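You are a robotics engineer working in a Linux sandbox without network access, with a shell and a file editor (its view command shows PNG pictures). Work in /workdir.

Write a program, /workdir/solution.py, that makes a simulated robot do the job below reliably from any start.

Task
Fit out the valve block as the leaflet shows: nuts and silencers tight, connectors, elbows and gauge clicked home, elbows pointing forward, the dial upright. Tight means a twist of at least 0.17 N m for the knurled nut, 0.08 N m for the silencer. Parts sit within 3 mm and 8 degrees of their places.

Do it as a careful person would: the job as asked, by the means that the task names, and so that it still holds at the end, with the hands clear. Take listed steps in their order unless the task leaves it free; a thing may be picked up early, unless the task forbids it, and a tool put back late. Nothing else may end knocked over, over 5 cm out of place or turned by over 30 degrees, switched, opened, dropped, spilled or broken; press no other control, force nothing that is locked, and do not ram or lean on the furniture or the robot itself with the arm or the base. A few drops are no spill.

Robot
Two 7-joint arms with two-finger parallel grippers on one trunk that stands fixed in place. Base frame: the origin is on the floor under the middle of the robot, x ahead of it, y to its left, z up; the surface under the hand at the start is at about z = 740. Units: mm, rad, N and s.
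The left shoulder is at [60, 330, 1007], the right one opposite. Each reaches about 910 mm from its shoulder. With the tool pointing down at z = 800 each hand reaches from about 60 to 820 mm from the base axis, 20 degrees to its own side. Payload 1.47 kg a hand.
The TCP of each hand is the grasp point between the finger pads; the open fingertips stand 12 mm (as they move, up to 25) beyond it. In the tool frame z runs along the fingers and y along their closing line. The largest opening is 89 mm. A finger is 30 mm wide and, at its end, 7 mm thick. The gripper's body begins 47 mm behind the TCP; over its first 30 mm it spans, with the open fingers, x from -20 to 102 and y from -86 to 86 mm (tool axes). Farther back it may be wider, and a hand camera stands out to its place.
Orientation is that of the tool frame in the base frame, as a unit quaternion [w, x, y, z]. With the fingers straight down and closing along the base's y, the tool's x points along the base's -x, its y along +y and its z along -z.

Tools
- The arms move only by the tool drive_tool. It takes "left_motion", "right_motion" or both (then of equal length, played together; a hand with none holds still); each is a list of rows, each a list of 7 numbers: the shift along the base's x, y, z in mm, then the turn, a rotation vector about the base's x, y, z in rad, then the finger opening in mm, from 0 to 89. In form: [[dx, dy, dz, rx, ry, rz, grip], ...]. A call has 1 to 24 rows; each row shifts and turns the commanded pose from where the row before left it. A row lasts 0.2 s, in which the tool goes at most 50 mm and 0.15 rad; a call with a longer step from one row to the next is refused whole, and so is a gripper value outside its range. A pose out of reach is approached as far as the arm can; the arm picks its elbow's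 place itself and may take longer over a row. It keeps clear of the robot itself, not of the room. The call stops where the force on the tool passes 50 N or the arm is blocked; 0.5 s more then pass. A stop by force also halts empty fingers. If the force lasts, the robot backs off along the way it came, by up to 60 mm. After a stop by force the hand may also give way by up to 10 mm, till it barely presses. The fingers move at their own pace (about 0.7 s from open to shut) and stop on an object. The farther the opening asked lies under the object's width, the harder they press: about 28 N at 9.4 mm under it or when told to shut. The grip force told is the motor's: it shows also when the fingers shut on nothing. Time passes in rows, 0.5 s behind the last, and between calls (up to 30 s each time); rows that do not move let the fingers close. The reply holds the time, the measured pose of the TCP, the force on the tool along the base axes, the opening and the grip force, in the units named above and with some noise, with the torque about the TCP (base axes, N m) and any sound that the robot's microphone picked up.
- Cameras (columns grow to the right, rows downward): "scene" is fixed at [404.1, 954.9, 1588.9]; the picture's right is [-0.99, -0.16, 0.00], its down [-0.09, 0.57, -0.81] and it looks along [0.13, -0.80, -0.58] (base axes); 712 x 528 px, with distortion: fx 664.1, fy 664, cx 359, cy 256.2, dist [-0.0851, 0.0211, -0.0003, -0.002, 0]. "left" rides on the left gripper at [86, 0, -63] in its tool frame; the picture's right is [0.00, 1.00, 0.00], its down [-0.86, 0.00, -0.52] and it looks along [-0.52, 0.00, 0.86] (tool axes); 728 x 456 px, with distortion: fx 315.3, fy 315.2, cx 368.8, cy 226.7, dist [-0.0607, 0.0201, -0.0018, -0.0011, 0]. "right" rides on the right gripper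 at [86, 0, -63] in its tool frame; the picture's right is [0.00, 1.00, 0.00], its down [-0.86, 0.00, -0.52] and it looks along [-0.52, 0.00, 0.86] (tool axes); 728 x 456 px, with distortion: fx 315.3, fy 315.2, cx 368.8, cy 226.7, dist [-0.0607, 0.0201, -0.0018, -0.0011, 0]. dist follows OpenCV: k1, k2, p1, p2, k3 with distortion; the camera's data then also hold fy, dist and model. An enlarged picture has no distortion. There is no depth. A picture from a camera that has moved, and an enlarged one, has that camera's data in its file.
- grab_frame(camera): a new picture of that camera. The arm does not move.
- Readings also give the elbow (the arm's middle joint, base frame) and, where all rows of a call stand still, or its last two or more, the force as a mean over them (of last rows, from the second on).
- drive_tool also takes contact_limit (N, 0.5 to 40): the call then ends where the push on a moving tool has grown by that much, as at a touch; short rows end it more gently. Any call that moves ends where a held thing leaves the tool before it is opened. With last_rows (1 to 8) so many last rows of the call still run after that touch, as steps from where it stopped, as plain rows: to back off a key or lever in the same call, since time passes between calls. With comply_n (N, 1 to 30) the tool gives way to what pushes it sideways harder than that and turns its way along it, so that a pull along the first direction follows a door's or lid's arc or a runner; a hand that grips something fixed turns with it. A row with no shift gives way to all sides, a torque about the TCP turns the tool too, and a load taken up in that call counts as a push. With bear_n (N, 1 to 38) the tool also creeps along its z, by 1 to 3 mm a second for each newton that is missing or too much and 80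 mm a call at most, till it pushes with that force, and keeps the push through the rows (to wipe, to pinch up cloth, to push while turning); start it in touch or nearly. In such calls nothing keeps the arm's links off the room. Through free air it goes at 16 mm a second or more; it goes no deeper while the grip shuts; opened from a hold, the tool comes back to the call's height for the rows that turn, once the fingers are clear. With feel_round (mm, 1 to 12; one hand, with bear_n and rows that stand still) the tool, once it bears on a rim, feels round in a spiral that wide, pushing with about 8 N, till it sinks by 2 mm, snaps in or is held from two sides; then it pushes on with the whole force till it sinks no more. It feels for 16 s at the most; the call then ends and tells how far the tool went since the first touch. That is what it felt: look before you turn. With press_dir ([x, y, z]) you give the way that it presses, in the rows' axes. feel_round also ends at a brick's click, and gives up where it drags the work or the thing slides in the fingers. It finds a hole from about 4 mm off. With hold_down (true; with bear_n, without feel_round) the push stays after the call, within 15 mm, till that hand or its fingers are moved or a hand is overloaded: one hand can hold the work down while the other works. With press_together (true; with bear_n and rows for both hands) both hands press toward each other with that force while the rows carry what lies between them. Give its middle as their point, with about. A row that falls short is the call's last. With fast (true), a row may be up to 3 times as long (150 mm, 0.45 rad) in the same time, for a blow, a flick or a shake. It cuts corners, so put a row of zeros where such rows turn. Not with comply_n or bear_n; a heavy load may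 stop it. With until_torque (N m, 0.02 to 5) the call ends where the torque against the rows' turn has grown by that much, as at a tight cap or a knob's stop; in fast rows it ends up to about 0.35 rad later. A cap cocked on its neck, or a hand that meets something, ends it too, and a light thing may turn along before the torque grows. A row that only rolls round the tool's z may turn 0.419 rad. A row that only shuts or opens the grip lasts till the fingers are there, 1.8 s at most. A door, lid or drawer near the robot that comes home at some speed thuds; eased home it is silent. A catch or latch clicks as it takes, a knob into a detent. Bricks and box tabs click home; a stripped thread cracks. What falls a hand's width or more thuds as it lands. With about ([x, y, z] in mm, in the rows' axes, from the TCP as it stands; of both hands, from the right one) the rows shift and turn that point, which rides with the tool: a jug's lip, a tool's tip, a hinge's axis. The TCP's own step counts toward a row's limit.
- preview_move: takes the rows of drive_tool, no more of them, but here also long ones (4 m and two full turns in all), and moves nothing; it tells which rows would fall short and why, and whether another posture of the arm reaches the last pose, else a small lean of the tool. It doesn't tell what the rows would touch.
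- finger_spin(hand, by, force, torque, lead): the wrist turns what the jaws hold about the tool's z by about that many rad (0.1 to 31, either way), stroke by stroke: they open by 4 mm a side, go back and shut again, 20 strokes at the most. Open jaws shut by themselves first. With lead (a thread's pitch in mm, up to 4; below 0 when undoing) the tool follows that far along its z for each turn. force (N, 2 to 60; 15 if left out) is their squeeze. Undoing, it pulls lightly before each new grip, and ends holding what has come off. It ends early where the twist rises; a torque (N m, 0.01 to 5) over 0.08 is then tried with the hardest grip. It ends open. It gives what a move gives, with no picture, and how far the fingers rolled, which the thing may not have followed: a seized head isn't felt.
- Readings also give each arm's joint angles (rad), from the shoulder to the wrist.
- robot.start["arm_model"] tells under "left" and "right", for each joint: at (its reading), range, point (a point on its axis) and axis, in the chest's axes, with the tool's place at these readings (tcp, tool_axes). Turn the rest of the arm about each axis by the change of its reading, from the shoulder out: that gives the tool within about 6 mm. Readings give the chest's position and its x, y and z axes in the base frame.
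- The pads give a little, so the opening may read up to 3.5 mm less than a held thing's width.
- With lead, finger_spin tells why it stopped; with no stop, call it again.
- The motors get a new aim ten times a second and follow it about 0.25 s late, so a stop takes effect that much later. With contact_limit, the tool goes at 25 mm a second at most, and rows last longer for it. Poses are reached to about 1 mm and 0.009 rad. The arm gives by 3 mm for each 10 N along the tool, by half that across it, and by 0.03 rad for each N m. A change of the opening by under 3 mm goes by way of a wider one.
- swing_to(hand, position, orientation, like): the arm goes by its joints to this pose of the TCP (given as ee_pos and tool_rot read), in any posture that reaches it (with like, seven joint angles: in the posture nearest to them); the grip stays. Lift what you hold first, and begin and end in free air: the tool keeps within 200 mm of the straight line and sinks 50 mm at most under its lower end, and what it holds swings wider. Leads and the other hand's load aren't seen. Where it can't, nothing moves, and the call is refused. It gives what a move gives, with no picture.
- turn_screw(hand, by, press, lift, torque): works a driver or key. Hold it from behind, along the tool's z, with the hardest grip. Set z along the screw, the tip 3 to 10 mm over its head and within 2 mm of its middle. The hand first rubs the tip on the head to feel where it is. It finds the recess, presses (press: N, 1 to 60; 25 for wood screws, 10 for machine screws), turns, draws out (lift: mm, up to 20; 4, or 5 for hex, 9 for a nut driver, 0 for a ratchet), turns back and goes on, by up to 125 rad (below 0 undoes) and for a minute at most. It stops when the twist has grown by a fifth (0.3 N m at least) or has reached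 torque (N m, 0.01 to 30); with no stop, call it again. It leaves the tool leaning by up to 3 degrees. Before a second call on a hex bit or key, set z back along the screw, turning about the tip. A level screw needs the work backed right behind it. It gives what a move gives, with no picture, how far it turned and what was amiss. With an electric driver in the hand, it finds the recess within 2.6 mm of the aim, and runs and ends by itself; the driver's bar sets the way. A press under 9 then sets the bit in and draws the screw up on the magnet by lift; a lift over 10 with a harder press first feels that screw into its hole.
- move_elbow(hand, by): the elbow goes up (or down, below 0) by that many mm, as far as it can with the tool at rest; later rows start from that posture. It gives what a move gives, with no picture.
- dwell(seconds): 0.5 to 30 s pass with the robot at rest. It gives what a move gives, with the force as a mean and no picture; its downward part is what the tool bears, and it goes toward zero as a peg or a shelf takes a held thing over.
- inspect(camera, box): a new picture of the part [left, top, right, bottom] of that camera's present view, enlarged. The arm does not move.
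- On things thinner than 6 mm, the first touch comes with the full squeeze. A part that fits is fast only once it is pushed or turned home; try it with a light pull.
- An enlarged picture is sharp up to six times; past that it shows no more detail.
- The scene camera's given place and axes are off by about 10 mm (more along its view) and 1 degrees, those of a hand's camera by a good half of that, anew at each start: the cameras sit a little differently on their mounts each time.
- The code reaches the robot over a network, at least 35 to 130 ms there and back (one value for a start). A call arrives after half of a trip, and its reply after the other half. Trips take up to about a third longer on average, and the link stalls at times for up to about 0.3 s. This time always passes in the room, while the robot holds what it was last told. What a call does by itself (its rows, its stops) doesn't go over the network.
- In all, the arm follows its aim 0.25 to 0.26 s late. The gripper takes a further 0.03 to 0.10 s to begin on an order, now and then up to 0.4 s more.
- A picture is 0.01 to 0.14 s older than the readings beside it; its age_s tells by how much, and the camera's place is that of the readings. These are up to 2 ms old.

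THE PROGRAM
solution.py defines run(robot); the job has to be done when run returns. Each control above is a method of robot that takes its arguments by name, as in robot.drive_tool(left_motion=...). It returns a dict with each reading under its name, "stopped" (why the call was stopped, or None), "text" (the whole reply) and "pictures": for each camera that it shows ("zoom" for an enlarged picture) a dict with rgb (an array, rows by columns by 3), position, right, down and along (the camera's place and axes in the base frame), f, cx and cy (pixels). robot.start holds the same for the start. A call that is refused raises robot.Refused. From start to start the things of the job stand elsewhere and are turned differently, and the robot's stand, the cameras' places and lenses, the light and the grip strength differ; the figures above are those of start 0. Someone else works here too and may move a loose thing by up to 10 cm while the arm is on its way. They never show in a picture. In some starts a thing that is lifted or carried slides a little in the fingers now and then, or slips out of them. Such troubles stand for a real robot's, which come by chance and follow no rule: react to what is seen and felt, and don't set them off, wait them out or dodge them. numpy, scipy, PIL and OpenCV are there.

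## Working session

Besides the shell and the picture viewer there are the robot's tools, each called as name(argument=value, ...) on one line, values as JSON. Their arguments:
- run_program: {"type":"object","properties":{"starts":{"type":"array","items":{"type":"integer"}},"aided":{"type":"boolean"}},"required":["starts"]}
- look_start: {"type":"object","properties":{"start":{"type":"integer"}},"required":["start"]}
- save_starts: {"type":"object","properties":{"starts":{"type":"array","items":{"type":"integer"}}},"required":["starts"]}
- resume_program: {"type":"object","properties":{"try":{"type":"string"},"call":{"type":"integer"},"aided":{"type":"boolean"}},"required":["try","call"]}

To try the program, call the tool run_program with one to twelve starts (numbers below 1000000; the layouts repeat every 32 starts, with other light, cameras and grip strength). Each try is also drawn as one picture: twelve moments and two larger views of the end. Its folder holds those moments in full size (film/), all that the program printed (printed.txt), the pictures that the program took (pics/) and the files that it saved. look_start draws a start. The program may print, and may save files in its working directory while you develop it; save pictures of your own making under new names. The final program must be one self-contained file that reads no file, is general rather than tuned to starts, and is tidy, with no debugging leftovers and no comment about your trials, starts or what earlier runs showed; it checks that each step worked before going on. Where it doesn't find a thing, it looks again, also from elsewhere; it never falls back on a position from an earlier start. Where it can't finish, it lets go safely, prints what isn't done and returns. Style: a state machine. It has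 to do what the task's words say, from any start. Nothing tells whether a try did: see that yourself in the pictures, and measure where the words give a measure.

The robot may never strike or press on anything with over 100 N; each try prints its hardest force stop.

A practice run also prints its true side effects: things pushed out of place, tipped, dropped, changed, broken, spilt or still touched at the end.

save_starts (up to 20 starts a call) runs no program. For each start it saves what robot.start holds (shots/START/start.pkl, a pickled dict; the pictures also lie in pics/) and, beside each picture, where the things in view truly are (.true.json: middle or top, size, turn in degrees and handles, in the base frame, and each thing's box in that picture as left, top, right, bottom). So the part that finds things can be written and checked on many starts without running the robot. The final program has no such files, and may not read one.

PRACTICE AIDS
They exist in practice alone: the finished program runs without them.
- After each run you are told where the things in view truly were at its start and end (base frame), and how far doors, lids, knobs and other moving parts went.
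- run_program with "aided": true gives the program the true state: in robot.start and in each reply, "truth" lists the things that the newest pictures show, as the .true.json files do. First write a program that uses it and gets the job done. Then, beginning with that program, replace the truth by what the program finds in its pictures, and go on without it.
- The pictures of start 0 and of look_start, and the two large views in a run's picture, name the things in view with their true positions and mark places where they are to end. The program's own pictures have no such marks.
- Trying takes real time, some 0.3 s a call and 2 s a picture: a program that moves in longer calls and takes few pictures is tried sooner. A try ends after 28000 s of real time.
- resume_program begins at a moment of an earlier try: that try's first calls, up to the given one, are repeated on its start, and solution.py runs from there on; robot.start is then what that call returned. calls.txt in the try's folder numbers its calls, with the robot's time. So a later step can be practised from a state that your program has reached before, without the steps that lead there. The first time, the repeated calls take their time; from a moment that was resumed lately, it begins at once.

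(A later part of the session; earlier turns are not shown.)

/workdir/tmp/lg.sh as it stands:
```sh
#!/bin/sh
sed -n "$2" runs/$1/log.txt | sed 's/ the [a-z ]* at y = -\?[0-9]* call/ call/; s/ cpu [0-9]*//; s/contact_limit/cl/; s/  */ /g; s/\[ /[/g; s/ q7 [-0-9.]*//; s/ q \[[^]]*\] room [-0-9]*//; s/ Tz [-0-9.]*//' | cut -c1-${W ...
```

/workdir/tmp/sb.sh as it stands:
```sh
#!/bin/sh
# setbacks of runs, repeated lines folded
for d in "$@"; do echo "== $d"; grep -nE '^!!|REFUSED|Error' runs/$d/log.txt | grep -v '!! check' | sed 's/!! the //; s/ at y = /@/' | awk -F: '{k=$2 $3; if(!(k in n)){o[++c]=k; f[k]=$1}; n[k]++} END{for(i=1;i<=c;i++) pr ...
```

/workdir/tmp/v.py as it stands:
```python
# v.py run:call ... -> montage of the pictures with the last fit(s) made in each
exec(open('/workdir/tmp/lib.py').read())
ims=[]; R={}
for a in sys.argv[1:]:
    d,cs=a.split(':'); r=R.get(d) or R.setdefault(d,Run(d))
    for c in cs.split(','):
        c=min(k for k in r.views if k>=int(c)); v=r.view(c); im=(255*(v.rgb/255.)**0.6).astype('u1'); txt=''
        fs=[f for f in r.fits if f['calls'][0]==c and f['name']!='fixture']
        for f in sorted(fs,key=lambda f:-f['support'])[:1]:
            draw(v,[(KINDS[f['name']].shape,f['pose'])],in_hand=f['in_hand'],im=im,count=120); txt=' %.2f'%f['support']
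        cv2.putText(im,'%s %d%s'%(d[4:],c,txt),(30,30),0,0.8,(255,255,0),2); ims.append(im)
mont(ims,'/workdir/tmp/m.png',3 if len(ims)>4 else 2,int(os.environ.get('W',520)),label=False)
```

```bash
cd /workdir && N=30 tmp/sb.sh 024_start1 024_start17; grep -nE "^  part|^#|^!!" runs/024_start1/log.txt | grep -E "part|!!" | head -50 | cut -c1-200
```

```text
== 024_start1
163 silencer@130 the part does not get tight 
175 silencer@130 the part is not where it was x10
900 silencer@-130 the part is not where it was x9
2048 nut@-81 the part does not lie as it did 
2060 nut@-81 the part is not where it was 
2751 !! Not done the silencer@130. 
== 024_start17
403 silencer@130 the part is not where it was x4
678 silencer@-130 the part is not where it was x11
1455 coil@81 the left arm was stopped in row 1 (left hand) 
2512 nut@-27 there is no way to take the part x7
2629     if _N[0]>_MAXC or _SB[0]>_MAXSB or time.time()-_T0>_LIMIT raise RuntimeError('dev limit') 
2631 RuntimeError dev limit 
57:  part [-149.57 -214.76  -13.1 ] tilt 101 False 0.97 0.97 move right ground 18 (2.5, 6.0) lean [ 6. 15.] tool [15.49 15.49 27.48] goal [-163.29   29.67    0.4 ]
89:  part [-148.83   21.75    0.37] tilt 90 True 0.11 0.90 move right hole 18 (6.0, 6.0) lean [45. 45.] tool [15.   15.   30.07] goal [-150.  135.  -10.]
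128:  part [-150.92  134.77    5.64] tilt 0 True 0.46 0.92 move right fit 18 (6.0, 6.0) lean [0. 0.] tool [ 0.  0. 39.] goal [ 28. 130.   0.]
163:!! the silencer at y = 130: the part does not get tight
175:!! the silencer at y = 130: the part is not where it was
213:  part [ 49.94 180.93 -19.8 ] tilt 90 True 0.94 0.82 move right drag 0 (0, 0) lean [0. 0.] tool [30.02 17.33 15.33] goal [ 64.99 165.1  -19.8 ]
238:  part [ 51.28 178.99 -20.11] tilt 93 False 0.97 0.98 move right drag 0 (0, 0) lean [0. 0.] tool [-26.34  22.66  13.62] goal [ 66.3  162.55 -19.35]
259:!! the silencer at y = 130: the part is not where it was
304:  part [ 52.52 179.78 -20.06] tilt 90 True 0.97 0.93 move right drag 0 (0, 0) lean [0. 0.] tool [30.02 17.33 15.31] goal [ 67.54 163.63 -20.04]
327:!! the silencer at y = 130: the part is not where it was
372:  part [ 53.14 179.94 -19.75] tilt 90 True 0.93 0.90 move right drag 0 (0, 0) lean [0. 0.] tool [30.02 17.33 15.31] goal [ 68.15 163.58 -19.74]
394:!! the silencer at y = 130: the part is not where it was
443:  part [ 53.88 179.94 -19.93] tilt 90 True 0.92 0.93 move right drag 0 (0, 0) lean [0. 0.] tool [-17.33 -30.02  15.31] goal [ 68.87 163.45 -19.92]
467:!! the silencer at y = 130: the part is not where it was
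513:  part [ 54.54 180.07 -20.17] tilt 90 True 0.96 0.92 move right drag 0 (0, 0) lean [0. 0.] tool [-17.33 -30.02  15.32] goal [ 69.54 163.58 -20.16]
536:!! the silencer at y = 130: the part is not where it was
584:  part [ 56.01 179.87 -19.77] tilt 90 True 0.90 0.85 move right drag 0 (0, 0) lean [0. 0.] tool [-17.33 -30.02  15.32] goal [ 70.99 162.94 -19.75]
610:!! the silencer at y = 130: the part is not where it was
658:  part [ 56.46 179.94 -19.72] tilt 90 True 0.90 0.87 move right drag 0 (0, 0) lean [0. 0.] tool [-8.6  32.13 15.32] goal [ 71.43 162.86 -19.71]
685:!! the silencer at y = 130: the part is not where it was
732:  part [ 58.43 179.12 -19.7 ] tilt 90 True 0.94 0.91 move right drag 0 (0, 0) lean [0. 0.] tool [-34.31  -0.    15.32] goal [ 73.41 162.31 -19.69]
754:!! the silencer at y = 130: the part is not where it was
802:  part [ 59.62 179.11 -19.87] tilt 90 True 0.93 0.90 move right drag 0 (0, 0) lean [0. 0.] tool [-8.6  32.13 15.32] goal [ 74.6  162.24 -19.86]
824:!! the silencer at y = 130: the part is not where it was
878:  part [ 60.64 179.1  -19.78] tilt 90 True 0.91 0.92 move right drag 0 (0, 0) lean [0. 0.] tool [-34.31  -0.    15.31] goal [ 75.61 161.95 -19.76]
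900:!! the silencer at y = -130: the part is not where it was
951:  part [ 61.28 179.29 -19.69] tilt 90 True 0.92 0.85 move right drag 0 (0, 0) lean [0. 0.] tool [-17.33 -30.02  15.31] goal [ 76.24 161.84 -19.67]
975:  part [ 64.81 177.89 -19.94] tilt 92 False 0.77 0.65 move right drag 0 (0, 0) lean [0. 0.] tool [-12.52 -32.35  14.17] goal [104.74 150.96 -19.42]
996:!! the silencer at y = -130: the part is not where it was
1044:  part [ 62.13 179.46 -20.22] tilt 90 True 0.91 0.91 move right drag 0 (0, 0) lean [0. 0.] tool [-34.31  -0.    15.32] goal [ 77.1  162.18 -20.2 ]
1069:!! the silencer at y = -130: the part is not where it was
1117:  part [ 62.76 179.6  -19.94] tilt 90 True 0.96 0.85 move right drag 0 (0, 0) lean [0. 0.] tool [-17.32 -30.02  15.31] goal [ 72.16 154.96 -19.92]
1140:!! the silencer at y = -130: the part is not where it was
1179:  part [ 65.35 175.71 -20.07] tilt 90 True 0.98 0.83 move right drag 0 (0, 0) lean [0. 0.] tool [-17.33 -30.02  15.32] goal [ 80.33 157.69 -20.06]
1203:!! the silencer at y = -130: the part is not where it was
1255:  part [ 65.64 176.   -20.28] tilt 90 True 0.90 0.87 move right drag 0 (0, 0) lean [0. 0.] tool [ 24.51 -24.51  15.32] goal [ 80.61 158.2  -20.27]
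1278:!! the silencer at y = -130: the part is not where it was
1326:  part [ 66.18 175.82 -20.01] tilt 90 True 0.96 0.83 move right drag 0 (0, 0) lean [0. 0.] tool [-17.32 -30.02  15.31] goal [ 81.15 157.96 -20.  ]
1349:!! the silencer at y = -130: the part is not where it was
1397:  part [ 66.57 175.79 -20.24] tilt 90 True 0.91 0.91 move right drag 0 (0, 0) lean [0. 0.] tool [-34.31  -0.    15.31] goal [ 81.54 158.07 -20.22]
1419:!! the silencer at y = -130: the part is not where it was
1467:  part [ 67.43 175.66 -20.06] tilt 90 True 0.90 0.93 move right drag 0 (0, 0) lean [0. 0.] tool [ 24.51 -24.51  15.32] goal [ 82.4  157.86 -20.06]
1490:!! the silencer at y = -130: the part is not where it was
1537:  part [ 68.41 175.87 -20.33] tilt 90 True 0.96 0.82 move right drag 0 (0, 0) lean [0. 0.] tool [-17.32 -30.02  15.32] goal [ 67.22 161.04 -20.32]
1561:  part [ 68.66 170.9  -20.1 ] tilt 90 True 0.91 0.89 move right drag 0 (0, 0) lean [0. 0.] tool [30.02 17.33 15.33] goal [ 70.71 159.35 -20.09]
1585:  part [ 69.3  167.08 -19.9 ] tilt 90 True 0.91 0.93 move left ground 18 (2.5, 6.0) lean [0. 0.] tool [17.32 10.   28.  ] goal [-165.35   21.99    0.4 ]
1625:  part [-150.34   21.13    0.57] tilt 93 False 0.45 0.99 move left hole 18 (6.0, 6.0) lean [48. 45.] tool [-21.21   0.    30.07] goal [-150.  -90.  -10.]
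1666:  part [-150.72  -90.9     6.59] tilt 0 True 0.63 0.85 move right fit 18 (6.0, 6.0) lean [0. 0.] tool [ 0.  0. 39.] goal [  28. -130.    0.]
1719:  part [-51.02 414.04 -16.15] tilt 0 True 0.72 0.85 move left fit 30 (6.0, 6.0) lean [0. 0.] tool [-3.    0.   36.67] goal [28. 81.  0.]
1762:  part [-108.64  293.39  -12.89] tilt 0 True 0.57 0.90 move left fit 30 (6.0, 6.0) lean [0. 0.] tool [-3.    0.   36.67] goal [28. 27.  0.]
```

```bash
cd /workdir && W=190 tmp/lg.sh 024_start1 '126,260p' | grep -v "fit silencer [12]"
```

```text
 part [-150.92 134.77 5.64] tilt 0 True 0.46 0.92 move right fit 18 (6.0, 6.0) lean [0. 0.] tool [0. 0. 39.] goal [28. 130. 0.]
# approach call 91
 92 drive r t156 [-144.4 132.9 97.3] F [0.1 -0.1 0.2] w 29.50 
 93 swing r t158 [-150.8 134.7 73.1] F [-0.5 0.3 -0.3] w 29.50 
 94 swing r t158 [-151. 134.7 57.3] F [0. -0.7 0.1] w 29.50 
 pic 95 r eye [-78. 177. 120.] at [-151. 135. 6.]
 96 swing r t159 [-151.1 134.6 57.6] F [-0.8 -0.7 -1.2] w 29.50 
# grasp call 96
 97 drive r {'cl': 5} t161 [-151.9 133.1 29.1] F [0.5 0.2 -0.5] w 29.50 
 98 drive r t162 [-151.6 133.2 29.3] F [0.2 -1.4 0.1] w 17.40 
# carry call 98
 99 drive r {'cl': 15} t164 [-150.1 134.8 42.7] rel [-177.11 5.48 3.59] F [1. -0.4 0. ] w 17.40 
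 100 drive r t169 [26. 129.2 61.8] rel [-0.94 -0.16 22.69] F [0.2 0.6 -0.3] w 17.40 
 101 swing r t169 [26.5 129.4 61.4] rel [-0.54 0.09 22.29] F [0. 0.2 -0.1] w 17.40 
# aim call 101
 pic 102 r eye [101. 170. 124.] at [28. 130. 18.]
 fit silencer hand 0.74 0.20 [0.59 0.06 -0.14] [-0.01 0.53 0.01]
 fit silencer hand 0.79 0.20 [1.22 0.3 -0.61] [-0.01 2.65 0.01]
 fit silencer hand 0.88 0.17 [0.57 0.03 -0.74] [0.01 -0.31 0.1 ]
 fit fixture 1 0.99 0.25 [-0.2 -0.47 -0.07] [0.01 0. 0.01]
# lower call 102
 103 drive r {'cl': 10} t172 [23.9 127.9 54.5] rel [-0.3 0.26 11.89] F [-0.1 -0.2 0.3] w 17.40 
 104 swing r t173 [24.2 127.1 52.6] rel [-0.08 -0.55 9.98] F [0. 0.1 0.5] w 17.40 
 105 swing r t174 [24.3 128. 52.6] rel [0.01 0.35 9.98] F [0.4 1. -0.1] w 17.40 
 106 swing r t174 [24.2 128. 52.6] rel [-0.09 0.35 9.98] F [-1.1 -0.1 0.5] w 17.40 
 107 drive r {'cl': 4} t176 [24.5 127.1 45.8] rel [0.2 -0.56 3.18] F [0.8 -0.7 1.1] w 17.40 STOP row 6: 
# screw call 107
 108 drive r {'bear_n': 5} t180 [32. 133. 45.6] rel [2.86 -0.26 3.05] F [2.1 -0.9 5.3] w 17.40 
# tighten call 108
 109 drive r t182 [31.8 133. 45.7] F [-0.3 -0.6 -0.5] w 30.40 
 110 drive r {'cl': 10} t183 [25.1 129.4 37.8] F [-0.6 0.2 -0.5] w 30.40 
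 111 swing r t188 [28.2 129.4 42.2] F [-0.2 0.3 0.7] w 30.40 
 112 swing r t188 [27.7 130. 41. ] F [0.1 0.4 -0.2] w 30.80 
 113 finge r {'by': 12, 'torque': 0.13} t191 [27.9 129.9 41. ] F [0.6 0.7 -0.1] w 0.10 STOP the jaws are shut, and hold nothing | fingers rolled: 0.0 / strokes: 0
!! the silencer at y = 130: the part does not get tight
# recover call 113
 114 drive r {'cl': 15} t192 [27.6 128.2 70.9] F [0.1 0.1 -0.1] w 0.10 
 115 swing r t193 [27.3 128.2 75.9] F [0. -0.7 -1.2] w 0.10 
# choose call 115
# examine call 115
 116 drive r t195 [27.5 128.2 75.8] F [0.2 -0.6 0.2] w 88.80 
 117 swing r t196 [31.7 136.4 109.2] F [0.5 0.2 -0.2] w 88.80 
 pic 118 r eye [46. 220. 172.] at [31. 129. 18.]
 119 swing r t199 [37.2 128.4 109.9] F [-1.5 0.6 0.3] w 88.80 
 pic 120 r eye [121. 114. 173.] at [31. 129. 18.]
!! the silencer at y = 130: the part is not where it was
# search call 120
 121 swing r t204 [-9.7 135.4 211.5] F [-0.3 0.4 0.5] w 88.80 
 pic 122 r eye [30. 127. 309.] at [31. 129. -30.]
 123 swing r t207 [-239.6 -119.5 211.4] F [0.9 -0.2 -0.2] w 88.80 
 pic 124 r eye [-200. -127. 309.] at [-200. -125. -30.]
 125 swing r t209 [-77.5 -131.1 212.4] F [-0.6 -0.3 0.1] w 88.80 
 pic 126 r eye [-38. -139. 310.] at [-38. -137. -30.]
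 127 swing r t211 [98. -73.6 211.9] F [0.1 0.4 -0.3] w 88.80 
 pic 128 r eye [138. -81. 309.] at [138. -80. -30.]
 129 swing r t212 [104.7 -247.4 211.2] F [-0.1 0.1 0. ] w 88.80 
 pic 130 r eye [144. -256. 309.] at [145. -253. -30.]
 131 swing r t214 [-30.7 -272.6 211.8] F [0.2 -0.1 0.9] w 88.80 
 pic 132 r eye [9. -281. 309.] at [10. -279. -30.]
 133 swing r t216 [-167.6 -314.2 171.8] F [0.6 -0.6 -0.2] w 88.80 
 pic 134 r eye [-128. -322. 269.] at [-127. -320. -30.]
 135 swing r t219 [-248.9 -220.9 313.2] F [-0.6 0.2 -0.1] w 88.80 
 136 swing l t222 [-151.8 113.7 171.5] F [-0.9 0.2 -0.2] w 89.00 
 pic 137 l eye [-191. 120. 257.] at [-192. 118. -30.]
 138 swing l t224 [-25.7 87. 171.8] F [-0.2 0.4 -1. ] w 89.00 
 pic 139 l eye [-62. 73. 257.] at [-62. 72. -30.]
 140 swing l t228 [103.1 142.4 211.6] F [0.2 0.1 0.3] w 89.00 
 pic 141 l eye [141. 136. 297.] at [143. 137. -30.]
 142 swing l t230 [83.7 308.8 211.7] F [-0.7 -0.1 -0.5] w 89.00 
 pic 143 l eye [123. 302. 297.] at [123. 302. -30.]
 144 swing l t231 [-54.7 328.7 211.3] F [0.1 1.1 -0.2] w 89.00 
 pic 145 l eye [-16. 322. 297.] at [-14. 323. -30.]
 146 swing l t234 [-187.1 330.1 171.5] F [0.3 -0.8 0.2] w 89.00 
 pic 147 l eye [-148. 324. 257.] at [-147. 324. -30.]
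# choose call 147
# examine call 147
 148 swing l t237 [56.5 183.2 71.4] F [-1.2 -0.6 -0.3] w 89.00 
 pic 149 l eye [129. 211. 124.] at [50. 180. -20.]
 150 swing l t240 [52.6 174.2 71.6] F [0. -0.4 0.1] w 89.00 
 pic 151 l eye [81. 101. 124.] at [50. 180. -20.]
 part [49.94 180.93 -19.8 ] tilt 90 True 0.94 0.82 move right drag 0 (0, 0) lean [0. 0.] tool [30.02 17.33 15.33] goal [64.99 165.1 -19.8 ]
# approach call 151
 152 drive r t245 [-249. -220.8 313.4] F [0.3 -0.1 0. ] w 0.30 
 153 swing l t248 [-249.2 540. 313. ] F [0.2 0.8 0.3] w 89.00 
 154 swing r t251 [49.9 180.5 71. ] F [-0.4 0.4 0.7] w 0.30 
 155 swing r t252 [50.7 180.6 23.7] F [-0.6 -0.5 -0.5] w 0.30 
 pic 156 r eye [-34. 182. 86.] at [50. 181. -20.]
 157 swing r t254 [50.4 180.8 22.5] F [-1.1 0.1 -0.3] w 0.30 
 158 swing r t254 [50.4 180.8 22.3] F [-0.9 0.4 -1. ] w 0.30 
 159 swing r t255 [50.2 179.5 21.1] F [-0.1 -0.2 0.1] w 0.30 
 160 swing r t256 [50.6 180.8 22.6] F [0.1 0.4 -0.2] w 0.30 
# drag call 160
 161 drive r {'cl': 2} t258 [50.8 180.8 16. ] F [0. -0.2 0.7] w 0.30 STOP row 5: 
 162 drive r {'bear_n': 4} t260 [81.2 163.2 7.8] F [-0.5 -0.3 -0.4] w 0.30 
 163 drive r {'cl': 15} t262 [80.7 162.1 21.6] F [-0.5 -0.5 -0.2] w 0.30 
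 164 swing r t263 [80.7 162.3 74.3] F [0.8 0.2 0. ] w 0.30 
# choose call 164
# examine call 164
 165 drive r t265 [80.8 162.1 74.8] F [0.3 0.4 0.1] w 88.80 
 166 swing r t266 [74.9 167.4 70.9] F [0.5 0.2 0.1] w 88.80 
 pic 167 r eye [10. 222. 134.] at [80. 163. -20.]
 168 swing r t269 [84.7 169. 71.4] F [-0.4 0. 0.2] w 88.80 
 pic 169 r eye [139. 234. 134.] at [80. 163. -20.]
 part [51.28 178.99 -20.11] tilt 93 False 0.97 0.98 move right drag 0 (0, 0) lean [0. 0.] tool [-26.34 22.66 13.62] goal [66.3 162.55 -19.35]
# approach call 169
 170 drive r t273 [84.6 169. 71.4] F [-0.9 -0.1 -0.3] w 0.00 
 171 swing r t276 [51.2 179. 71.1] F [-0.1 0. -0.9] w 0.00 
 172 swing r t277 [51.1 178.9 21.5] F [-0.1 -0.4 0.3] w 0.00 
 pic 173 r eye [-33. 181. 85.] at [51. 179. -20.]
 174 swing r t278 [51.4 179.1 22.1] F [0.7 -0.6 0. ] w 0.00 
# drag call 174
 175 drive r {'cl': 2} t280 [51.1 179.9 15.2] F [0. -0.3 0. ] w 0.00 STOP row 7: 
 176 drive r {'bear_n': 4} t283 [82.5 161.9 4. ] F [-0.3 0.2 0.4] w 0.00 
 177 drive r {'cl': 15} t284 [81.3 162.1 22.8] F [1. 0.1 0.6] w 0.00 
 178 swing r t285 [81.6 162.2 75.2] F [-0.3 -0.2 0.3] w 0.00 
# choose call 178
# examine call 178
 179 drive r t288 [81.4 162.1 75.7] F [0.6 -0.5 -0.9] w 89.00 
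 180 swing r t289 [75.2 158.7 71. ] F [-0.1 0.8 -0.4] w 89.00 
 pic 181 r eye [-4. 130. 134.] at [82. 161. -20.]
 182 swing r t291 [79.4 167.9 71.2] F [-0.3 0.6 0.4] w 89.00 
 pic 183 r eye [50. 248. 134.] at [82. 161. -20.]
!! the silencer at y = 130: the part is not where it was
# search call 183
```

```bash
cd /workdir && python3 tmp/v.py 024_start1:102,143,149,156,167,181; grep -nE "^  part|^#|^!!" runs/024_start17/log.txt | grep -E "part|!!" | head -24 | cut -c1-200
```

```text
57:  part [ 38.47 167.33 -19.35] tilt 90 True 0.89 0.94 move right drag 0 (0, 0) lean [0. 0.] tool [30.02 17.33 15.33] goal [ 42.65 175.02 -19.34]
78:  part [ 38.7  167.27 -19.74] tilt 90 True 0.87 0.89 move right drag 0 (0, 0) lean [0. 0.] tool [ 24.51 -24.51  15.33] goal [ 42.84 174.7  -19.74]
100:  part [ 39.38 167.32 -20.02] tilt 90 True 0.84 0.90 move right drag 0 (0, 0) lean [0. 0.] tool [-34.31  -0.    15.34] goal [ 43.53 174.86 -20.01]
122:  part [ 39.35 166.93 -19.67] tilt 90 True 0.86 0.89 move right drag 0 (0, 0) lean [0. 0.] tool [-20.73 -28.05  14.61] goal [ 43.58 174.91 -19.66]
147:  part [ 39.64 166.81 -19.87] tilt 90 True 0.85 0.94 move right drag 0 (0, 0) lean [0. 0.] tool [ 21.73 -27.29  14.62] goal [ 43.86 174.74 -19.87]
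172:  part [ 39.8  166.62 -19.44] tilt 90 True 0.87 0.92 move right drag 0 (0, 0) lean [0. 0.] tool [31.98 13.92 14.59] goal [ 44.03 174.64 -19.44]
196:  part [ 40.17 167.06 -19.96] tilt 90 True 0.82 0.89 move right drag 0 (0, 0) lean [0. 0.] tool [-20.74 -28.05  14.66] goal [ 44.36 174.83 -19.96]
218:  part [ 40.64 166.76 -19.93] tilt 90 True 0.85 0.91 move right drag 0 (0, 0) lean [0. 0.] tool [-34.31   3.94  14.64] goal [ 44.85 174.6  -19.91]
241:  part [ 40.68 166.8  -19.92] tilt 90 True 0.78 0.89 move right drag 0 (0, 0) lean [0. 0.] tool [-20.73 -28.05  14.63] goal [ 44.89 174.68 -19.91]
266:  part [ 40.96 166.72 -19.84] tilt 90 True 0.89 0.90 move right drag 0 (0, 0) lean [0. 0.] tool [-4.8  33.14 14.61] goal [ 45.19 174.67 -19.83]
289:  part [ 41.08 166.69 -19.89] tilt 90 True 0.85 0.88 move right drag 0 (0, 0) lean [0. 0.] tool [31.98 13.92 14.6 ] goal [ 45.31 174.68 -19.89]
311:  part [ 41.36 166.56 -20.08] tilt 90 True 0.86 0.92 move right drag 0 (0, 0) lean [0. 0.] tool [-34.31   3.92  14.54] goal [ 45.64 174.79 -20.06]
334:  part [ 41.49 166.6  -19.76] tilt 90 True 0.81 0.90 move right drag 0 (0, 0) lean [0. 0.] tool [-20.72 -28.06  14.56] goal [ 45.75 174.74 -19.75]
356:  part [ 42.28 166.38 -19.84] tilt 90 True 0.85 0.95 move right drag 0 (0, 0) lean [0. 0.] tool [ 21.75 -27.26  14.46] goal [ 46.62 174.93 -19.84]
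379:  part [ 42.9  166.43 -19.74] tilt 90 True 0.88 0.91 move right drag 0 (0, 0) lean [0. 0.] tool [-4.82 33.14 14.51] goal [ 81.01 183.82 -19.73]
403:!! the silencer at y = 130: the part is not where it was
450:  part [ 43.15 165.36 -19.93] tilt 90 True 0.87 0.85 move right drag 0 (0, 0) lean [0. 0.] tool [-34.31   3.92  14.54] goal [ 81.23 182.62 -19.91]
471:!! the silencer at y = 130: the part is not where it was
510:  part [ 43.36 165.4  -19.43] tilt 90 True 0.90 0.89 move right drag 0 (0, 0) lean [0. 0.] tool [ 21.73 -27.28  14.58] goal [ 81.41 182.52 -19.43]
531:!! the silencer at y = 130: the part is not where it was
574:  part [ 43.67 164.86 -19.4 ] tilt 90 True 0.90 0.92 move right drag 0 (0, 0) lean [0. 0.] tool [31.97 13.95 14.42] goal [ 81.85 182.57 -19.39]
595:!! the silencer at y = 130: the part is not where it was
634:  part [ 44.04 164.48 -19.63] tilt 90 True 0.86 0.93 move right drag 0 (0, 0) lean [0. 0.] tool [ 21.75 -27.26  14.45] goal [ 46.39 177.86 -19.63]
656:  part [ 45.22 169.13 -19.91] tilt 90 True 0.90 0.96 move right drag 0 (0, 0) lean [0. 0.] tool [-34.31  -0.    15.34] goal [ 83.62 187.68 -19.9 ]
```

View /workdir/tmp/m.png

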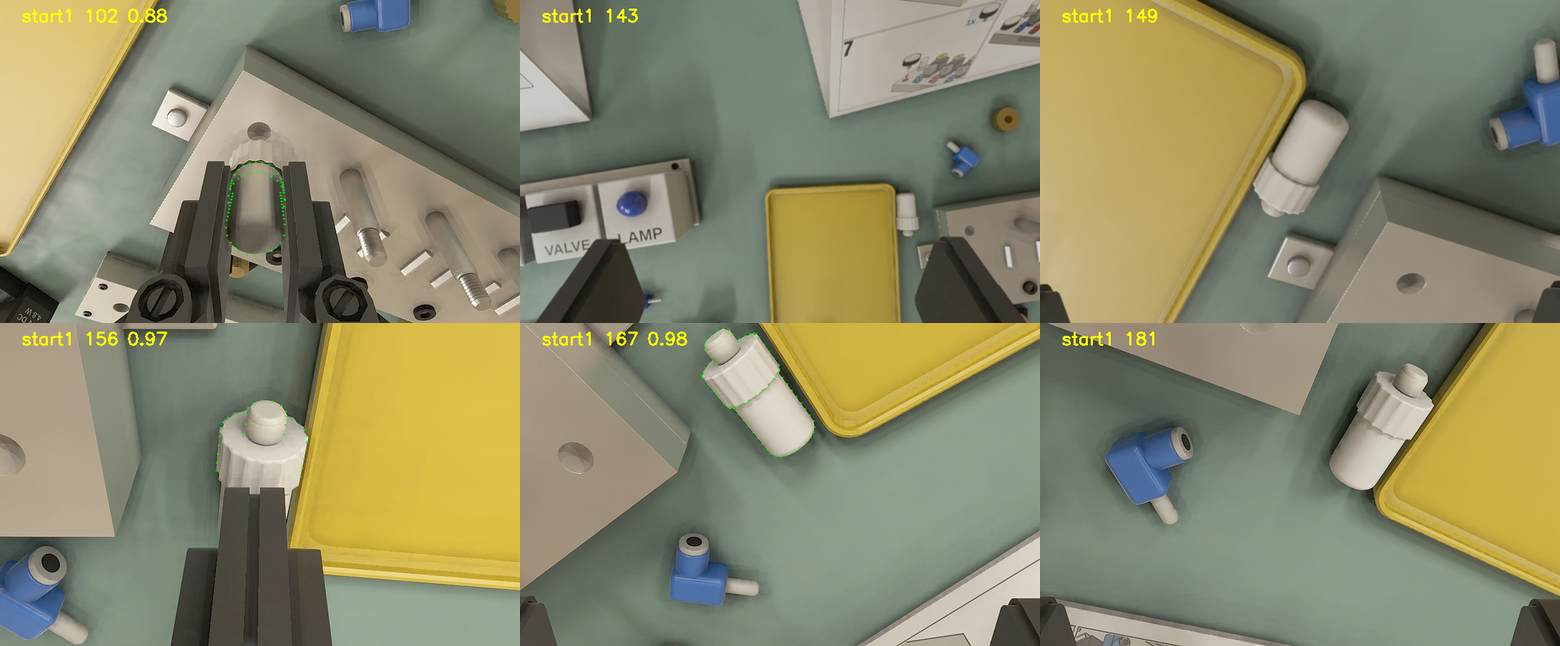

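```bash
cd /workdir && N=10 tmp/sb.sh 024_start21 024_start18 024_start20; n=$(grep -n '!!' runs/024_start21/log.txt | head -1 | cut -d: -f1); sed -n "$((n-22)),$((n+22))p" runs/024_start21/log.txt | cut -c1-210
```

```text
== 024_start21
148 silencer@-130 the part does not get tight 
158 silencer@-130 no free way for the right arm x11
246 coil@81 no free way for the right arm x11
362     if _N[0]>_MAXC or _SB[0]>_MAXSB or time.time()-_T0>_LIMIT raise RuntimeError('dev limit') 
364 RuntimeError dev limit 
== 024_start18
1135 red elbow@-81 the right arm was stopped in row 24 (right hand) 
== 024_start20
334 nut@81 the part is not where it was x2
559 nut@-81 the right arm was stopped in row 16 (right hand) 
589 nut@-81 the right arm was stopped in row 13 (right hand) 
1299 red elbow@-81 the part no longer sits as it should 
1307 red elbow@-81 the part is not where it was 
    fit silencer hand 0.74 0.18 [0.15 0.01 0.03] [ 0.01 -0.07  0.  ]
    fit silencer hand 0.77 0.18 [ 0.36 -0.01 -0.15] [ 0.01 -1.17  0.  ]
    fit silencer hand 0.85 0.17 [ 0.05  0.02 -0.13] [-0.01 -0.42 -0.1 ]
    fit fixture 1 0.99 0.27 [-0.16  0.16 -0.03] [-0.01 -0.02  0.02]
# lower the silencer at y = -130 call 95 cpu 28
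    96 drive r {'contact_limit': 10} t232 [  21.3 -131.7   45.5] rel [-0.44 -0.52  9.52] F [-0.4 -0.5  0.2] Tz 0.01 w 17.70 q [ 0.2  0.1  0.1  2.7  0.1 -0.1 -0.1] room 67  
    97 swing r  t233 [  22.2 -130.9   46.5] rel [ 0.38  0.35 10.51] F [ 0.4 -0.1 -0.6] Tz 0.00 w 17.70 q [ 0.2  0.1  0.1  2.7  0.1 -0.1 -0.1] room 67  
    98 swing r  t235 [  21.5 -131.6   45.5] rel [-0.33 -0.29  9.51] F [-0.5  0.  -0.6] Tz -0.01 w 17.70 q [ 0.1  0.1  0.1  2.7  0.  -0.1 -0. ] room 65  
    99 swing r  t236 [  21.7 -131.4   46.3] rel [-0.07  0.   10.32] F [-0.3  0.1 -0.5] Tz -0.03 w 17.70 q [ 0.2  0.1  0.1  2.7  0.  -0.1 -0. ] room 65  
    100 drive r {'contact_limit': 4} t237 [  20.6 -132.3   42.9] rel [-1.16 -0.97  6.92] F [-0.8 -0.2  0.8] Tz 0.04 w 17.70 q [ 0.2  0.1  0.1  2.7  0.  -0.1 -0. ] room 66 STOP row 5:  
    101 drive r {'feel_round': 4, 'bear_n': 9} t250 [  14.5 -123.4   42. ] rel [-7.07  7.81  6.06] F [-0.6  0.4  4. ] Tz 0.04 w 17.70 q [ 0.7  0.1 -0.3  2.7  0.4 -0.1 -0.2] room 89  | the right tool went since 
# screw the silencer at y = -130 call 101 cpu 28
    102 drive r {'bear_n': 5} t254 [  26.2 -119.5   42. ] rel [-5.66  5.48  6.02] F [ 2.1 -1.2  6.2] Tz 0.02 w 17.70 q [ 1.4  1.2 -1.4  1.8  0.8  1.5  2.1] room 94  
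# tighten the silencer at y = -130 call 102 cpu 28
    103 drive r  t256 [  26.2 -119.1   42. ]  F [0.  0.1 1.1] Tz 0.01 w 29.50 q [ 1.4  1.2 -1.4  1.8  0.8  1.5  2.1] room 94  
    104 drive r {'contact_limit': 10} t257 [  26.8 -127.8   42.1]  F [ 0.2 -0.2  0.3] Tz 0.01 w 29.50 q [ 1.6  1.  -1.5  2.2  1.1  1.2  1.8] room 92  
    105 swing r  t261 [  29.  -128.6   47.9]  F [0.1 3.2 5.6] Tz -0.02 w 29.90 q [ 1.6  0.9 -1.4  2.2  1.1  1.1 -1.2] room 92  
    106 swing r  t262 [  28.6 -129.1   47.4]  F [-0.1  2.8  6.2] Tz -0.02 w 29.90 q [ 1.6  0.9 -1.4  2.2  1.   1.1 -1.2] room 93  
    107 swing r  t263 [  28.6 -128.7   47. ]  F [-0.9  1.9  5.8] Tz -0.01 w 29.90 q [ 1.6  0.8 -1.4  2.2  1.   1.  -1.2] room 93  
    108 swing r  t264 [  28.5 -128.3   45.6]  F [-1.4  3.5  8.4] Tz -0.07 w 30.50 q [ 1.5  0.8 -1.4  2.2  1.   1.  -1.2] room 94  
    109 swing r  t265 [  27.9 -128.9   45.5]  F [-0.6  4.2  8.8] Tz -0.08 w 30.50 q [ 1.5  0.7 -1.4  2.2  0.9  1.  -1.1] room 96  
    110 finge r {'by': 12, 'torque': 0.13} t267 [  26.6 -129.2   48.9]  F [-0.4  0.1  1. ] Tz -0.01 w 0.00 q [ 1.5  0.7 -1.4  2.2  0.9  1.  -1.1] room 94 STOP the jaws are shut, and hold nothing | fingers rolle
!! the silencer at y = -130: the part does not get tight
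# recover the silencer at y = -130 call 110 cpu 28
    111 drive r {'contact_limit': 15} t269 [  27.6 -128.6   71.5]  F [0.2 0.7 0.1] Tz -0.03 w 0.00 q [ 1.6  0.7 -1.4  2.2  0.8  1.  -1.1] room 91  
    112 swing r  t270 [  27.1 -128.5   76. ]  F [-0.3 -0.3  0.2] Tz 0.01 w 0.00 q [ 1.6  0.6 -1.4  2.2  0.8  1.  -1.1] room 90  
# choose the silencer at y = -130 call 112 cpu 28
# examine the silencer at y = -130 call 112 cpu 29
    113 drive r  t272 [  27.6 -128.4   76.4]  F [-0.7 -0.3  0.1] Tz 0.00 w 88.70 q [ 1.6  0.6 -1.4  2.2  0.8  1.  -1.1] room 90  
  part [  22.1  -124.21   21.33] tilt 1 False 0.81 0.88 move right fit 18 (6.0, 6.0) lean [1. 0.] tool [ 0.  0. 39.] goal [  28. -130.    0.]
# approach the silencer at y = -130 call 113 cpu 33
    114 drive r  t277 [  27.6 -128.5   76.4]  F [ 0.3 -0.3 -0.1] Tz -0.01 w 29.60 q [ 1.6  0.6 -1.4  2.2  0.8  1.  -1.1] room 90  
!! the silencer at y = -130: no free way for the right arm
# recover the silencer at y = -130 call 114 cpu 33
# choose the silencer at y = -130 call 114 cpu 33
# examine the silencer at y = -130 call 114 cpu 34
    115 drive r  t279 [  27.6 -128.4   76.4]  F [-0.8 -0.3 -0.5] Tz 0.00 w 88.80 q [ 1.6  0.6 -1.4  2.2  0.8  1.  -1.1] room 90  
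  part [  22.1  -124.21   21.33] tilt 1 False 0.81 0.88 move right fit 18 (6.0, 6.0) lean [1. 0.] tool [ 0.  0. 39.] goal [  28. -130.    0.]
# approach the silencer at y = -130 call 115 cpu 38
    116 drive r  t284 [  27.6 -128.5   76.4]  F [-0.3  0.  -0.4] Tz -0.04 w 29.50 q [ 1.6  0.6 -1.4  2.2  0.8  1.  -1.1] room 90  
!! the silencer at y = -130: no free way for the right arm
# recover the silencer at y = -130 call 116 cpu 38
# choose the silencer at y = -130 call 116 cpu 38
# examine the silencer at y = -130 call 116 cpu 38
    117 drive r  t286 [  27.6 -128.4   76.4]  F [0.5 0.5 0. ] Tz -0.02 w 88.50 q [ 1.6  0.6 -1.4  2.2  0.8  1.  -1.1] room 90  
```

```bash
cd /workdir && for a in 024_start18:1135 024_start20:559 024_start20:589 024_start16:1177 024_start17:1455; do d=${a%:*}; n=${a#*:}; echo == $a; sed -n "$((n-6)),$((n))p" runs/$d/log.txt | cut -c1-230; done
```

```text
== 024_start18:1135
# grasp the red elbow at y = -81 call 709 cpu 72
    710 drive r {'contact_limit': 5} t1768 [-148.6   87.9   19.2]  F [ 0.8 -0.4 -0.1] Tz 0.00 w 25.50 q [ 0.4  0.2  0.   2.3 -0.   0.6 -1.7] room 152  
    711 drive r  t1769 [-148.6   87.9   19.2]  F [-0.7  0.2  0.5] Tz 0.00 w 13.90 q [ 0.4  0.2  0.   2.3 -0.   0.6 -1.7] room 152  
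# carry the red elbow at y = -81 call 711 cpu 72
    712 drive r {'contact_limit': 15} t1771 [-148.6   87.1   38. ] rel [-113.5   169.65    5.57] F [ 0.6  0.7 -0.8] Tz 0.03 w 13.90 q [ 0.4  0.2  0.   2.3 -0.   0.6 -1.7] room 158  
    713 drive r  t1776 [-37.9 -80.8  60.6] rel [-0.03  0.13 28.15] F [0.3 0.  0.3] Tz 0.04 w 0.10 q [ 0.3  0.4 -0.3  2.   0.2  0.8 -0.1] room 158 STOP row 24: the held thing left the tool; the commanded pose is now the measured on
!! the red elbow at y = -81: the right arm was stopped in row 24 (right hand): the held thing left the tool; the commanded pose is now the measured one
== 024_start20:559
# grasp the nut at y = -81 call 373 cpu 43
    374 drive r {'contact_limit': 5} t1101 [  58.3 -267.4    5.5]  F [-0.7 -0.8 -0.5] Tz 0.00 w 36.20 q [-0.1  0.5 -0.   2.   0.   0.7 -0. ] room 48  
    375 drive r  t1102 [  58.2 -267.5    5.6]  F [-0.3 -0.3  0.3] Tz 0.01 w 23.90 q [-0.1  0.5 -0.   2.   0.   0.7 -0. ] room 48  
# carry the nut at y = -81 call 375 cpu 43
    376 drive r {'contact_limit': 15} t1103 [  58.2 -266.8   18.6] rel [  30.37 -185.72  -47.02] F [ 0.1  0.3 -0.5] Tz 0.00 w 23.90 q [-0.1  0.4 -0.   2.   0.   0.7 -0. ] room 49  
    377 drive r  t1107 [  56.7 -197.2   46.3] rel [  28.97 -116.04  -19.38] F [-0.5  1.2  0.1] Tz 0.02 w 0.00 q [-0.1  0.4  0.1  2.  -0.   0.7  0. ] room 91 STOP row 16: the held thing left the tool; the commanded pose is now the 
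!! the nut at y = -81: the right arm was stopped in row 16 (right hand): the held thing left the tool; the commanded pose is now the measured one
== 024_start20:589
# grasp the nut at y = -81 call 391 cpu 43
    392 drive r {'contact_limit': 5} t1122 [  47.8 -230.9    0.9]  F [0.  0.8 0.1] Tz 0.03 w 36.80 q [-0.1  0.4  0.   2.1 -0.   0.6 -0. ] room 79  
    393 drive r  t1123 [  47.9 -230.8    1. ]  F [ 1.  -0.2 -0.2] Tz 0.02 w 24.10 q [-0.1  0.4  0.   2.1 -0.   0.6 -0. ] room 79  
# carry the nut at y = -81 call 393 cpu 43
    394 drive r {'contact_limit': 15} t1124 [  48.  -230.7   14.9] rel [  30.43 -150.33  -46.39] F [-0.1  0.2 -0.4] Tz -0.05 w 24.10 q [-0.1  0.4  0.   2.1 -0.   0.7 -0. ] room 79  
    395 drive r  t1128 [  44.7 -191.    54.1] rel [  27.31 -109.79   -7.12] F [ 0.  -0.1  1.3] Tz -0.01 w 0.00 q [-0.1  0.3  0.1  2.1 -0.   0.7 -0. ] room 93 STOP row 13: the held thing left the tool; the commanded pose is now the
!! the nut at y = -81: the right arm was stopped in row 13 (right hand): the held thing left the tool; the commanded pose is now the measured one
== 024_start16:1177
    697 drive r  t2054 [-215.9  194.9   13.8] rel [-64.27  80.2   -2.44] F [ 0.2 -0.3  0.1] Tz -0.01 w 26.60 q [ 1.4  0.6 -0.1  1.7 -0.4  1.3  0.1] room 107  | right hand out of reach, approached as far as the arm can: row 7 (row 
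    698 drive r  t2054 [-216.1  194.8   14. ] rel [-64.22  80.3   -2.42] F [0.  0.7 0.2] Tz 0.04 w 26.60 q [ 1.4  0.6 -0.1  1.8 -0.4  1.3  0.1] room 107  | right hand out of reach, approached as far as the arm can: row 1 (row 1: t
    699 drive r {'contact_limit': 10} t2055 [-216.1  194.8   13.9] rel [-64.25  80.33  -2.56] F [-0.8  0.7 -0.8] Tz 0.00 w 26.60 q [ 1.4  0.6 -0.1  1.8 -0.4  1.3  0.1] room 107  
    700 drive r {'contact_limit': 10} t2056 [-216.   194.8   13.9] rel [-64.15  80.33  -2.56] F [0.5 0.3 0.5] Tz 0.00 w 26.60 q [ 1.4  0.6 -0.1  1.8 -0.4  1.3  0.1] room 107  
    701 drive r {'contact_limit': 10} t2060 [-184.3  125.9   34.2] rel [-32.47  11.41  17.74] F [-0.2 -0.3 -0.6] Tz 0.01 w 26.60 q [ 1.3  0.4 -0.1  2.  -0.5  1.2  0.1] room 112  
    702 drive r {'contact_limit': 10} t2061 [-185.8  126.1   35.3] rel [-33.94  11.6   18.86] F [ 0.2  0.4 -0.5] Tz 0.00 w 26.60 q [ 1.3  0.4 -0.1  2.  -0.5  1.2  0.1] room 112  
!! the red elbow at y = 27: the right arm does not reach
== 024_start17:1455
    1123 drive l {'contact_limit': 5} t1851 [124.4 318.2   4.9]  F [0.9 0.3 0. ] Tz 0.00 w 42.60 q [ 0.4  0.8  0.   1.4 -0.   0.9 -1.3] room 69  
    1124 drive l  t1853 [124.4 318.2   4.9]  F [-0.2 -0.6  1.1] Tz 0.00 w 29.90 q [ 0.4  0.8  0.   1.4 -0.   0.9 -1.3] room 69  
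# carry the coil at y = 81 call 1124 cpu 214
    1125 drive l {'contact_limit': 15} t1854 [123.9 318.7  13.4] rel [ 96.3  241.15 -22.93] F [ 0.   1.1 -0.6] Tz -0.01 w 29.90 q [ 0.4  0.8  0.   1.5 -0.   0.9 -1.3] room 69  
    1126 drive l  t1859 [ 82.7 173.   46.1] rel [57.65 93.94  9.83] F [ 0.7  0.2 -0.4] Tz -0.02 w 0.10 q [ 0.5  0.9  0.2  1.2 -0.2  1.1 -1.8] room 135  
    1127 drive l  t1860 [ 83.  173.3  46.2] rel [57.95 94.25  9.93] F [ 0.5 -0.2  0.3] Tz 0.01 w 0.10 q [ 0.5  0.9  0.2  1.2 -0.2  1.1 -1.8] room 134 STOP row 1: the held thing left the tool; the commanded pose is now the measured
!! the coil at y = 81: the left arm was stopped in row 1 (left hand): the held thing left the tool; the commanded pose is now the measured one
```

```bash
cd /workdir && sed -n "1168,1186p" runs/024_start16/log.txt | cut -c1-420; grep -h "out of reach" runs/02*/log.txt | sed 's/.*| //' | cut -c1-260 | sed 's/[0-9]\+/N/g' | sort | uniq -c | sort -rn | head; cat src/i_chain.py
```

```text
    695 drive r  t2051 [-221.   206.9    0.1]  F [-0.3  1.  -0.1] Tz 0.02 w 26.60 q [ 1.3  0.6  0.   1.7 -0.3  1.2 -0.4] room 107  
# carry the red elbow at y = 27 call 695 cpu 789
    696 drive r {'contact_limit': 15} t2052 [-221.   207.1    7.6] rel [-68.47  91.8   -8.04] F [-0.2 -0.4  0.5] Tz 0.00 w 26.60 q [ 1.3  0.6  0.   1.7 -0.3  1.2 -0.4] room 114  
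    697 drive r  t2054 [-215.9  194.9   13.8] rel [-64.27  80.2   -2.44] F [ 0.2 -0.3  0.1] Tz -0.01 w 26.60 q [ 1.4  0.6 -0.1  1.7 -0.4  1.3  0.1] room 107  | right hand out of reach, approached as far as the arm can: row 7 (row 7: the arm would meet the other arm; short by 3.0 mm and 0.105 rad)
    698 drive r  t2054 [-216.1  194.8   14. ] rel [-64.22  80.3   -2.42] F [0.  0.7 0.2] Tz 0.04 w 26.60 q [ 1.4  0.6 -0.1  1.8 -0.4  1.3  0.1] room 107  | right hand out of reach, approached as far as the arm can: row 1 (row 1: the arm would meet the other arm; short by 3.0 mm and 0.105 rad)
    699 drive r {'contact_limit': 10} t2055 [-216.1  194.8   13.9] rel [-64.25  80.33  -2.56] F [-0.8  0.7 -0.8] Tz 0.00 w 26.60 q [ 1.4  0.6 -0.1  1.8 -0.4  1.3  0.1] room 107  
    700 drive r {'contact_limit': 10} t2056 [-216.   194.8   13.9] rel [-64.15  80.33  -2.56] F [0.5 0.3 0.5] Tz 0.00 w 26.60 q [ 1.4  0.6 -0.1  1.8 -0.4  1.3  0.1] room 107  
    701 drive r {'contact_limit': 10} t2060 [-184.3  125.9   34.2] rel [-32.47  11.41  17.74] F [-0.2 -0.3 -0.6] Tz 0.01 w 26.60 q [ 1.3  0.4 -0.1  2.  -0.5  1.2  0.1] room 112  
    702 drive r {'contact_limit': 10} t2061 [-185.8  126.1   35.3] rel [-33.94  11.6   18.86] F [ 0.2  0.4 -0.5] Tz 0.00 w 26.60 q [ 1.3  0.4 -0.1  2.  -0.5  1.2  0.1] room 112  
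!! the red elbow at y = 27: the right arm does not reach
# recover the red elbow at y = 27 call 702 cpu 790
    703 drive r  t2062 [-185.7  126.    35.2] rel [-33.84  11.5   18.76] F [ 0.1  0.8 -0.1] Tz -0.01 w 26.60 q [ 1.3  0.4 -0.1  2.  -0.5  1.2  0.1] room 112  
# carry the red elbow at y = 27 call 703 cpu 790
    704 drive r  t2068 [-177.4  106.2   39. ] rel [-12.75   3.27  18.38] F [-0.7  0.4 -0.2] Tz 0.01 w 26.60 q [ 1.7  0.4 -0.4  2.2 -0.7  1.2  1.8] room 80  
    705 drive r  t2070 [-173.9   96.6   42.9] rel [-0.46  0.3  26.17] F [ 0.8 -0.9 -0.7] Tz -0.05 w 26.60 q [ 1.9  0.4 -0.5  2.2 -0.8  1.1  2.5] room 67  
    706 swing r  t2071 [-173.9   95.8   44.2] rel [-0.24 -0.51 27.69] F [ 0.1 -0.3  0. ] Tz 0.03 w 26.60 q [ 1.9  0.4 -0.5  2.2 -0.9  1.1  2.6] room 67  
# aim the red elbow at y = 27 call 706 cpu 790
    pic 707 r eye [-172.  102.  143.] at [-152.   87.    8.]
    fit red elbow hand 1.00 0.28 [-0.6  -0.21  0.04] [ 0.03  0.11 -0.55]
      5 right hand out of reach, approached as far as the arm can: row N (row N: joint N at its end (N is at the shoulder); short by N.N mm and N.N rad)
      2 right hand out of reach, approached as far as the arm can: row N (row N: the arm would meet the other arm; short by N.N mm and N.N rad)
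# -------------------------------------------------------------------------------- kinematics

# Balls that cover the right arm's links: link, place from the shoulder with all joints at 0, radius.
ARM_BALLS = np.array([(1, 0, 85, 0, 62), (1, 0, 75, 70, 55), (1, 0, 30, 140, 55), (2, 0, 0, 200, 55),
                      (2, 52.5, 5, 293, 62), (3, 52.5, -75, 293, 55), (3, 20, -65, 350, 52),
                      (3, -10, -25, 400, 52), (4, -25, 0, 470, 48), (4, -25, -45, 530, 38),
                      (4, -25, -80, 580, 35), (4, -25, -72, 635, 42), (5, -25, 5, 635, 50),
                      (5, -101, 0, 635, 46), (5, -101, 0, 690, 42)])


class Chain:
    """The seven joints of an arm. Its methods take many postures or poses at a time."""

    def __init__(self, model, chest, side):
        self.range = np.array(model["range"])
        self.range[3, 0] = 0.45
        self.limits = self.range + (0.1, -0.1)
        self.limits[3, 0], self.limits[4] = 0.7, (-1.9, 1.9)
        self.set_joints(unit(np.array(model["axis"])) @ chest[:3, :3].T, apply(chest, model["point"]))
        undo = self.links(-np.array([model["at"]]))[0]
        tool = frame(Rotation.from_matrix(np.array(model["tool_axes"]).T).as_matrix(), model["tcp"])
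        self.tool = undo[6] @ chest @ tool
        self.set_joints(np.einsum("jab,jb->ja", undo[:, :3, :3], self.axes),
                        np.einsum("jab,jb->ja", undo[:, :3, :3], self.points) + undo[:, :3, 3])
        self.shoulder = self.points[1]
        self.roll_sense = np.sign(self.axes[6] @ self.tool[:3, 2])
        self.ball_places = self.shoulder + ARM_BALLS[:, 1:4] * (1, -side, 1)

    def set_joints(self, axes, points):
        self.axes, self.points = axes, points
        self.twists = np.zeros((7, 4, 4))
        self.twists[:, :3, :3] = np.cross(np.eye(3), axes[:, None])
        self.twists[:, :3, 3] = np.cross(points, axes)

    def links(self, joints):
        """How each link is moved from where it lies with all joints at 0."""
        angles = joints[..., None, None]
        moved = np.eye(4) + np.sin(angles) * self.twists + (1 - np.cos(angles)) * (self.twists @ self.twists)
        for k in range(1, 7):
            moved[:, k] = moved[:, k - 1] @ moved[:, k]
        return moved

    def tool_poses(self, joints):
        return self.links(joints)[:, 6] @ self.tool

    def balls(self, joints):
        moved = self.links(joints)[:, ARM_BALLS[:, 0].astype(int)]
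        return np.einsum("nkab,kb->nka", moved[..., :3, :3], self.ball_places) + moved[..., :3, 3]

    def solve(self, poses, swivel=0.0, start=None):
        """Postures for poses of the tool, and which of them exist. The third joint is at swivel, or as in a start."""
        limits = self.limits if start is None else self.range
        free = [0, 1, 3, 4, 5]
        outward = poses[:, :3, 3] - 200 * poses[:, :3, 2] - self.shoulder
        joints = np.tile([0.0, 0.0, swivel, 2.0, 0.0, 1.0, 0.0], (len(poses), 1))
        joints[:, 0] = np.arctan2(outward[:, 1], outward[:, 0]) * self.axes[0, 2] - swivel
        if start is not None:
            joints[:, :6] = start[:6]
        for _ in range(18):
            links = self.links(joints)
            tools = links[:, 6] @ self.tool
            errors = np.hstack([(poses[:, :3, 3] - tools[:, :3, 3]) / 300, poses[:, :3, 2] - tools[:, :3, 2]])
            links = links[:, free]
            axes = np.einsum("njab,jb->nja", links[..., :3, :3], self.axes[free])
            points = np.einsum("njab,jb->nja", links[..., :3, :3], self.points[free]) + links[..., :3, 3]
            slopes = np.concatenate([np.cross(axes, tools[:, None, :3, 3] - points) / 300,
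                                     np.cross(axes, tools[:, None, :3, 2])], 2)
            steps = np.linalg.solve(slopes @ slopes.transpose(0, 2, 1) + 2e-3 * np.eye(5), slopes @ errors[..., None])
            joints[:, free] += steps[..., 0] / np.maximum(1, np.abs(steps).max(1) / 0.5)
            joints = np.clip(joints, *limits.T)
        roll = np.einsum("nab,na->nb", tools[:, :3, :2], poses[:, :3, 0])
        joints[:, 6] = np.arctan2(roll[:, 1], roll[:, 0]) * self.roll_sense
        return joints, (norm(errors) < 0.004) & (np.abs(joints[:, 6]) < limits[6, 1])
```

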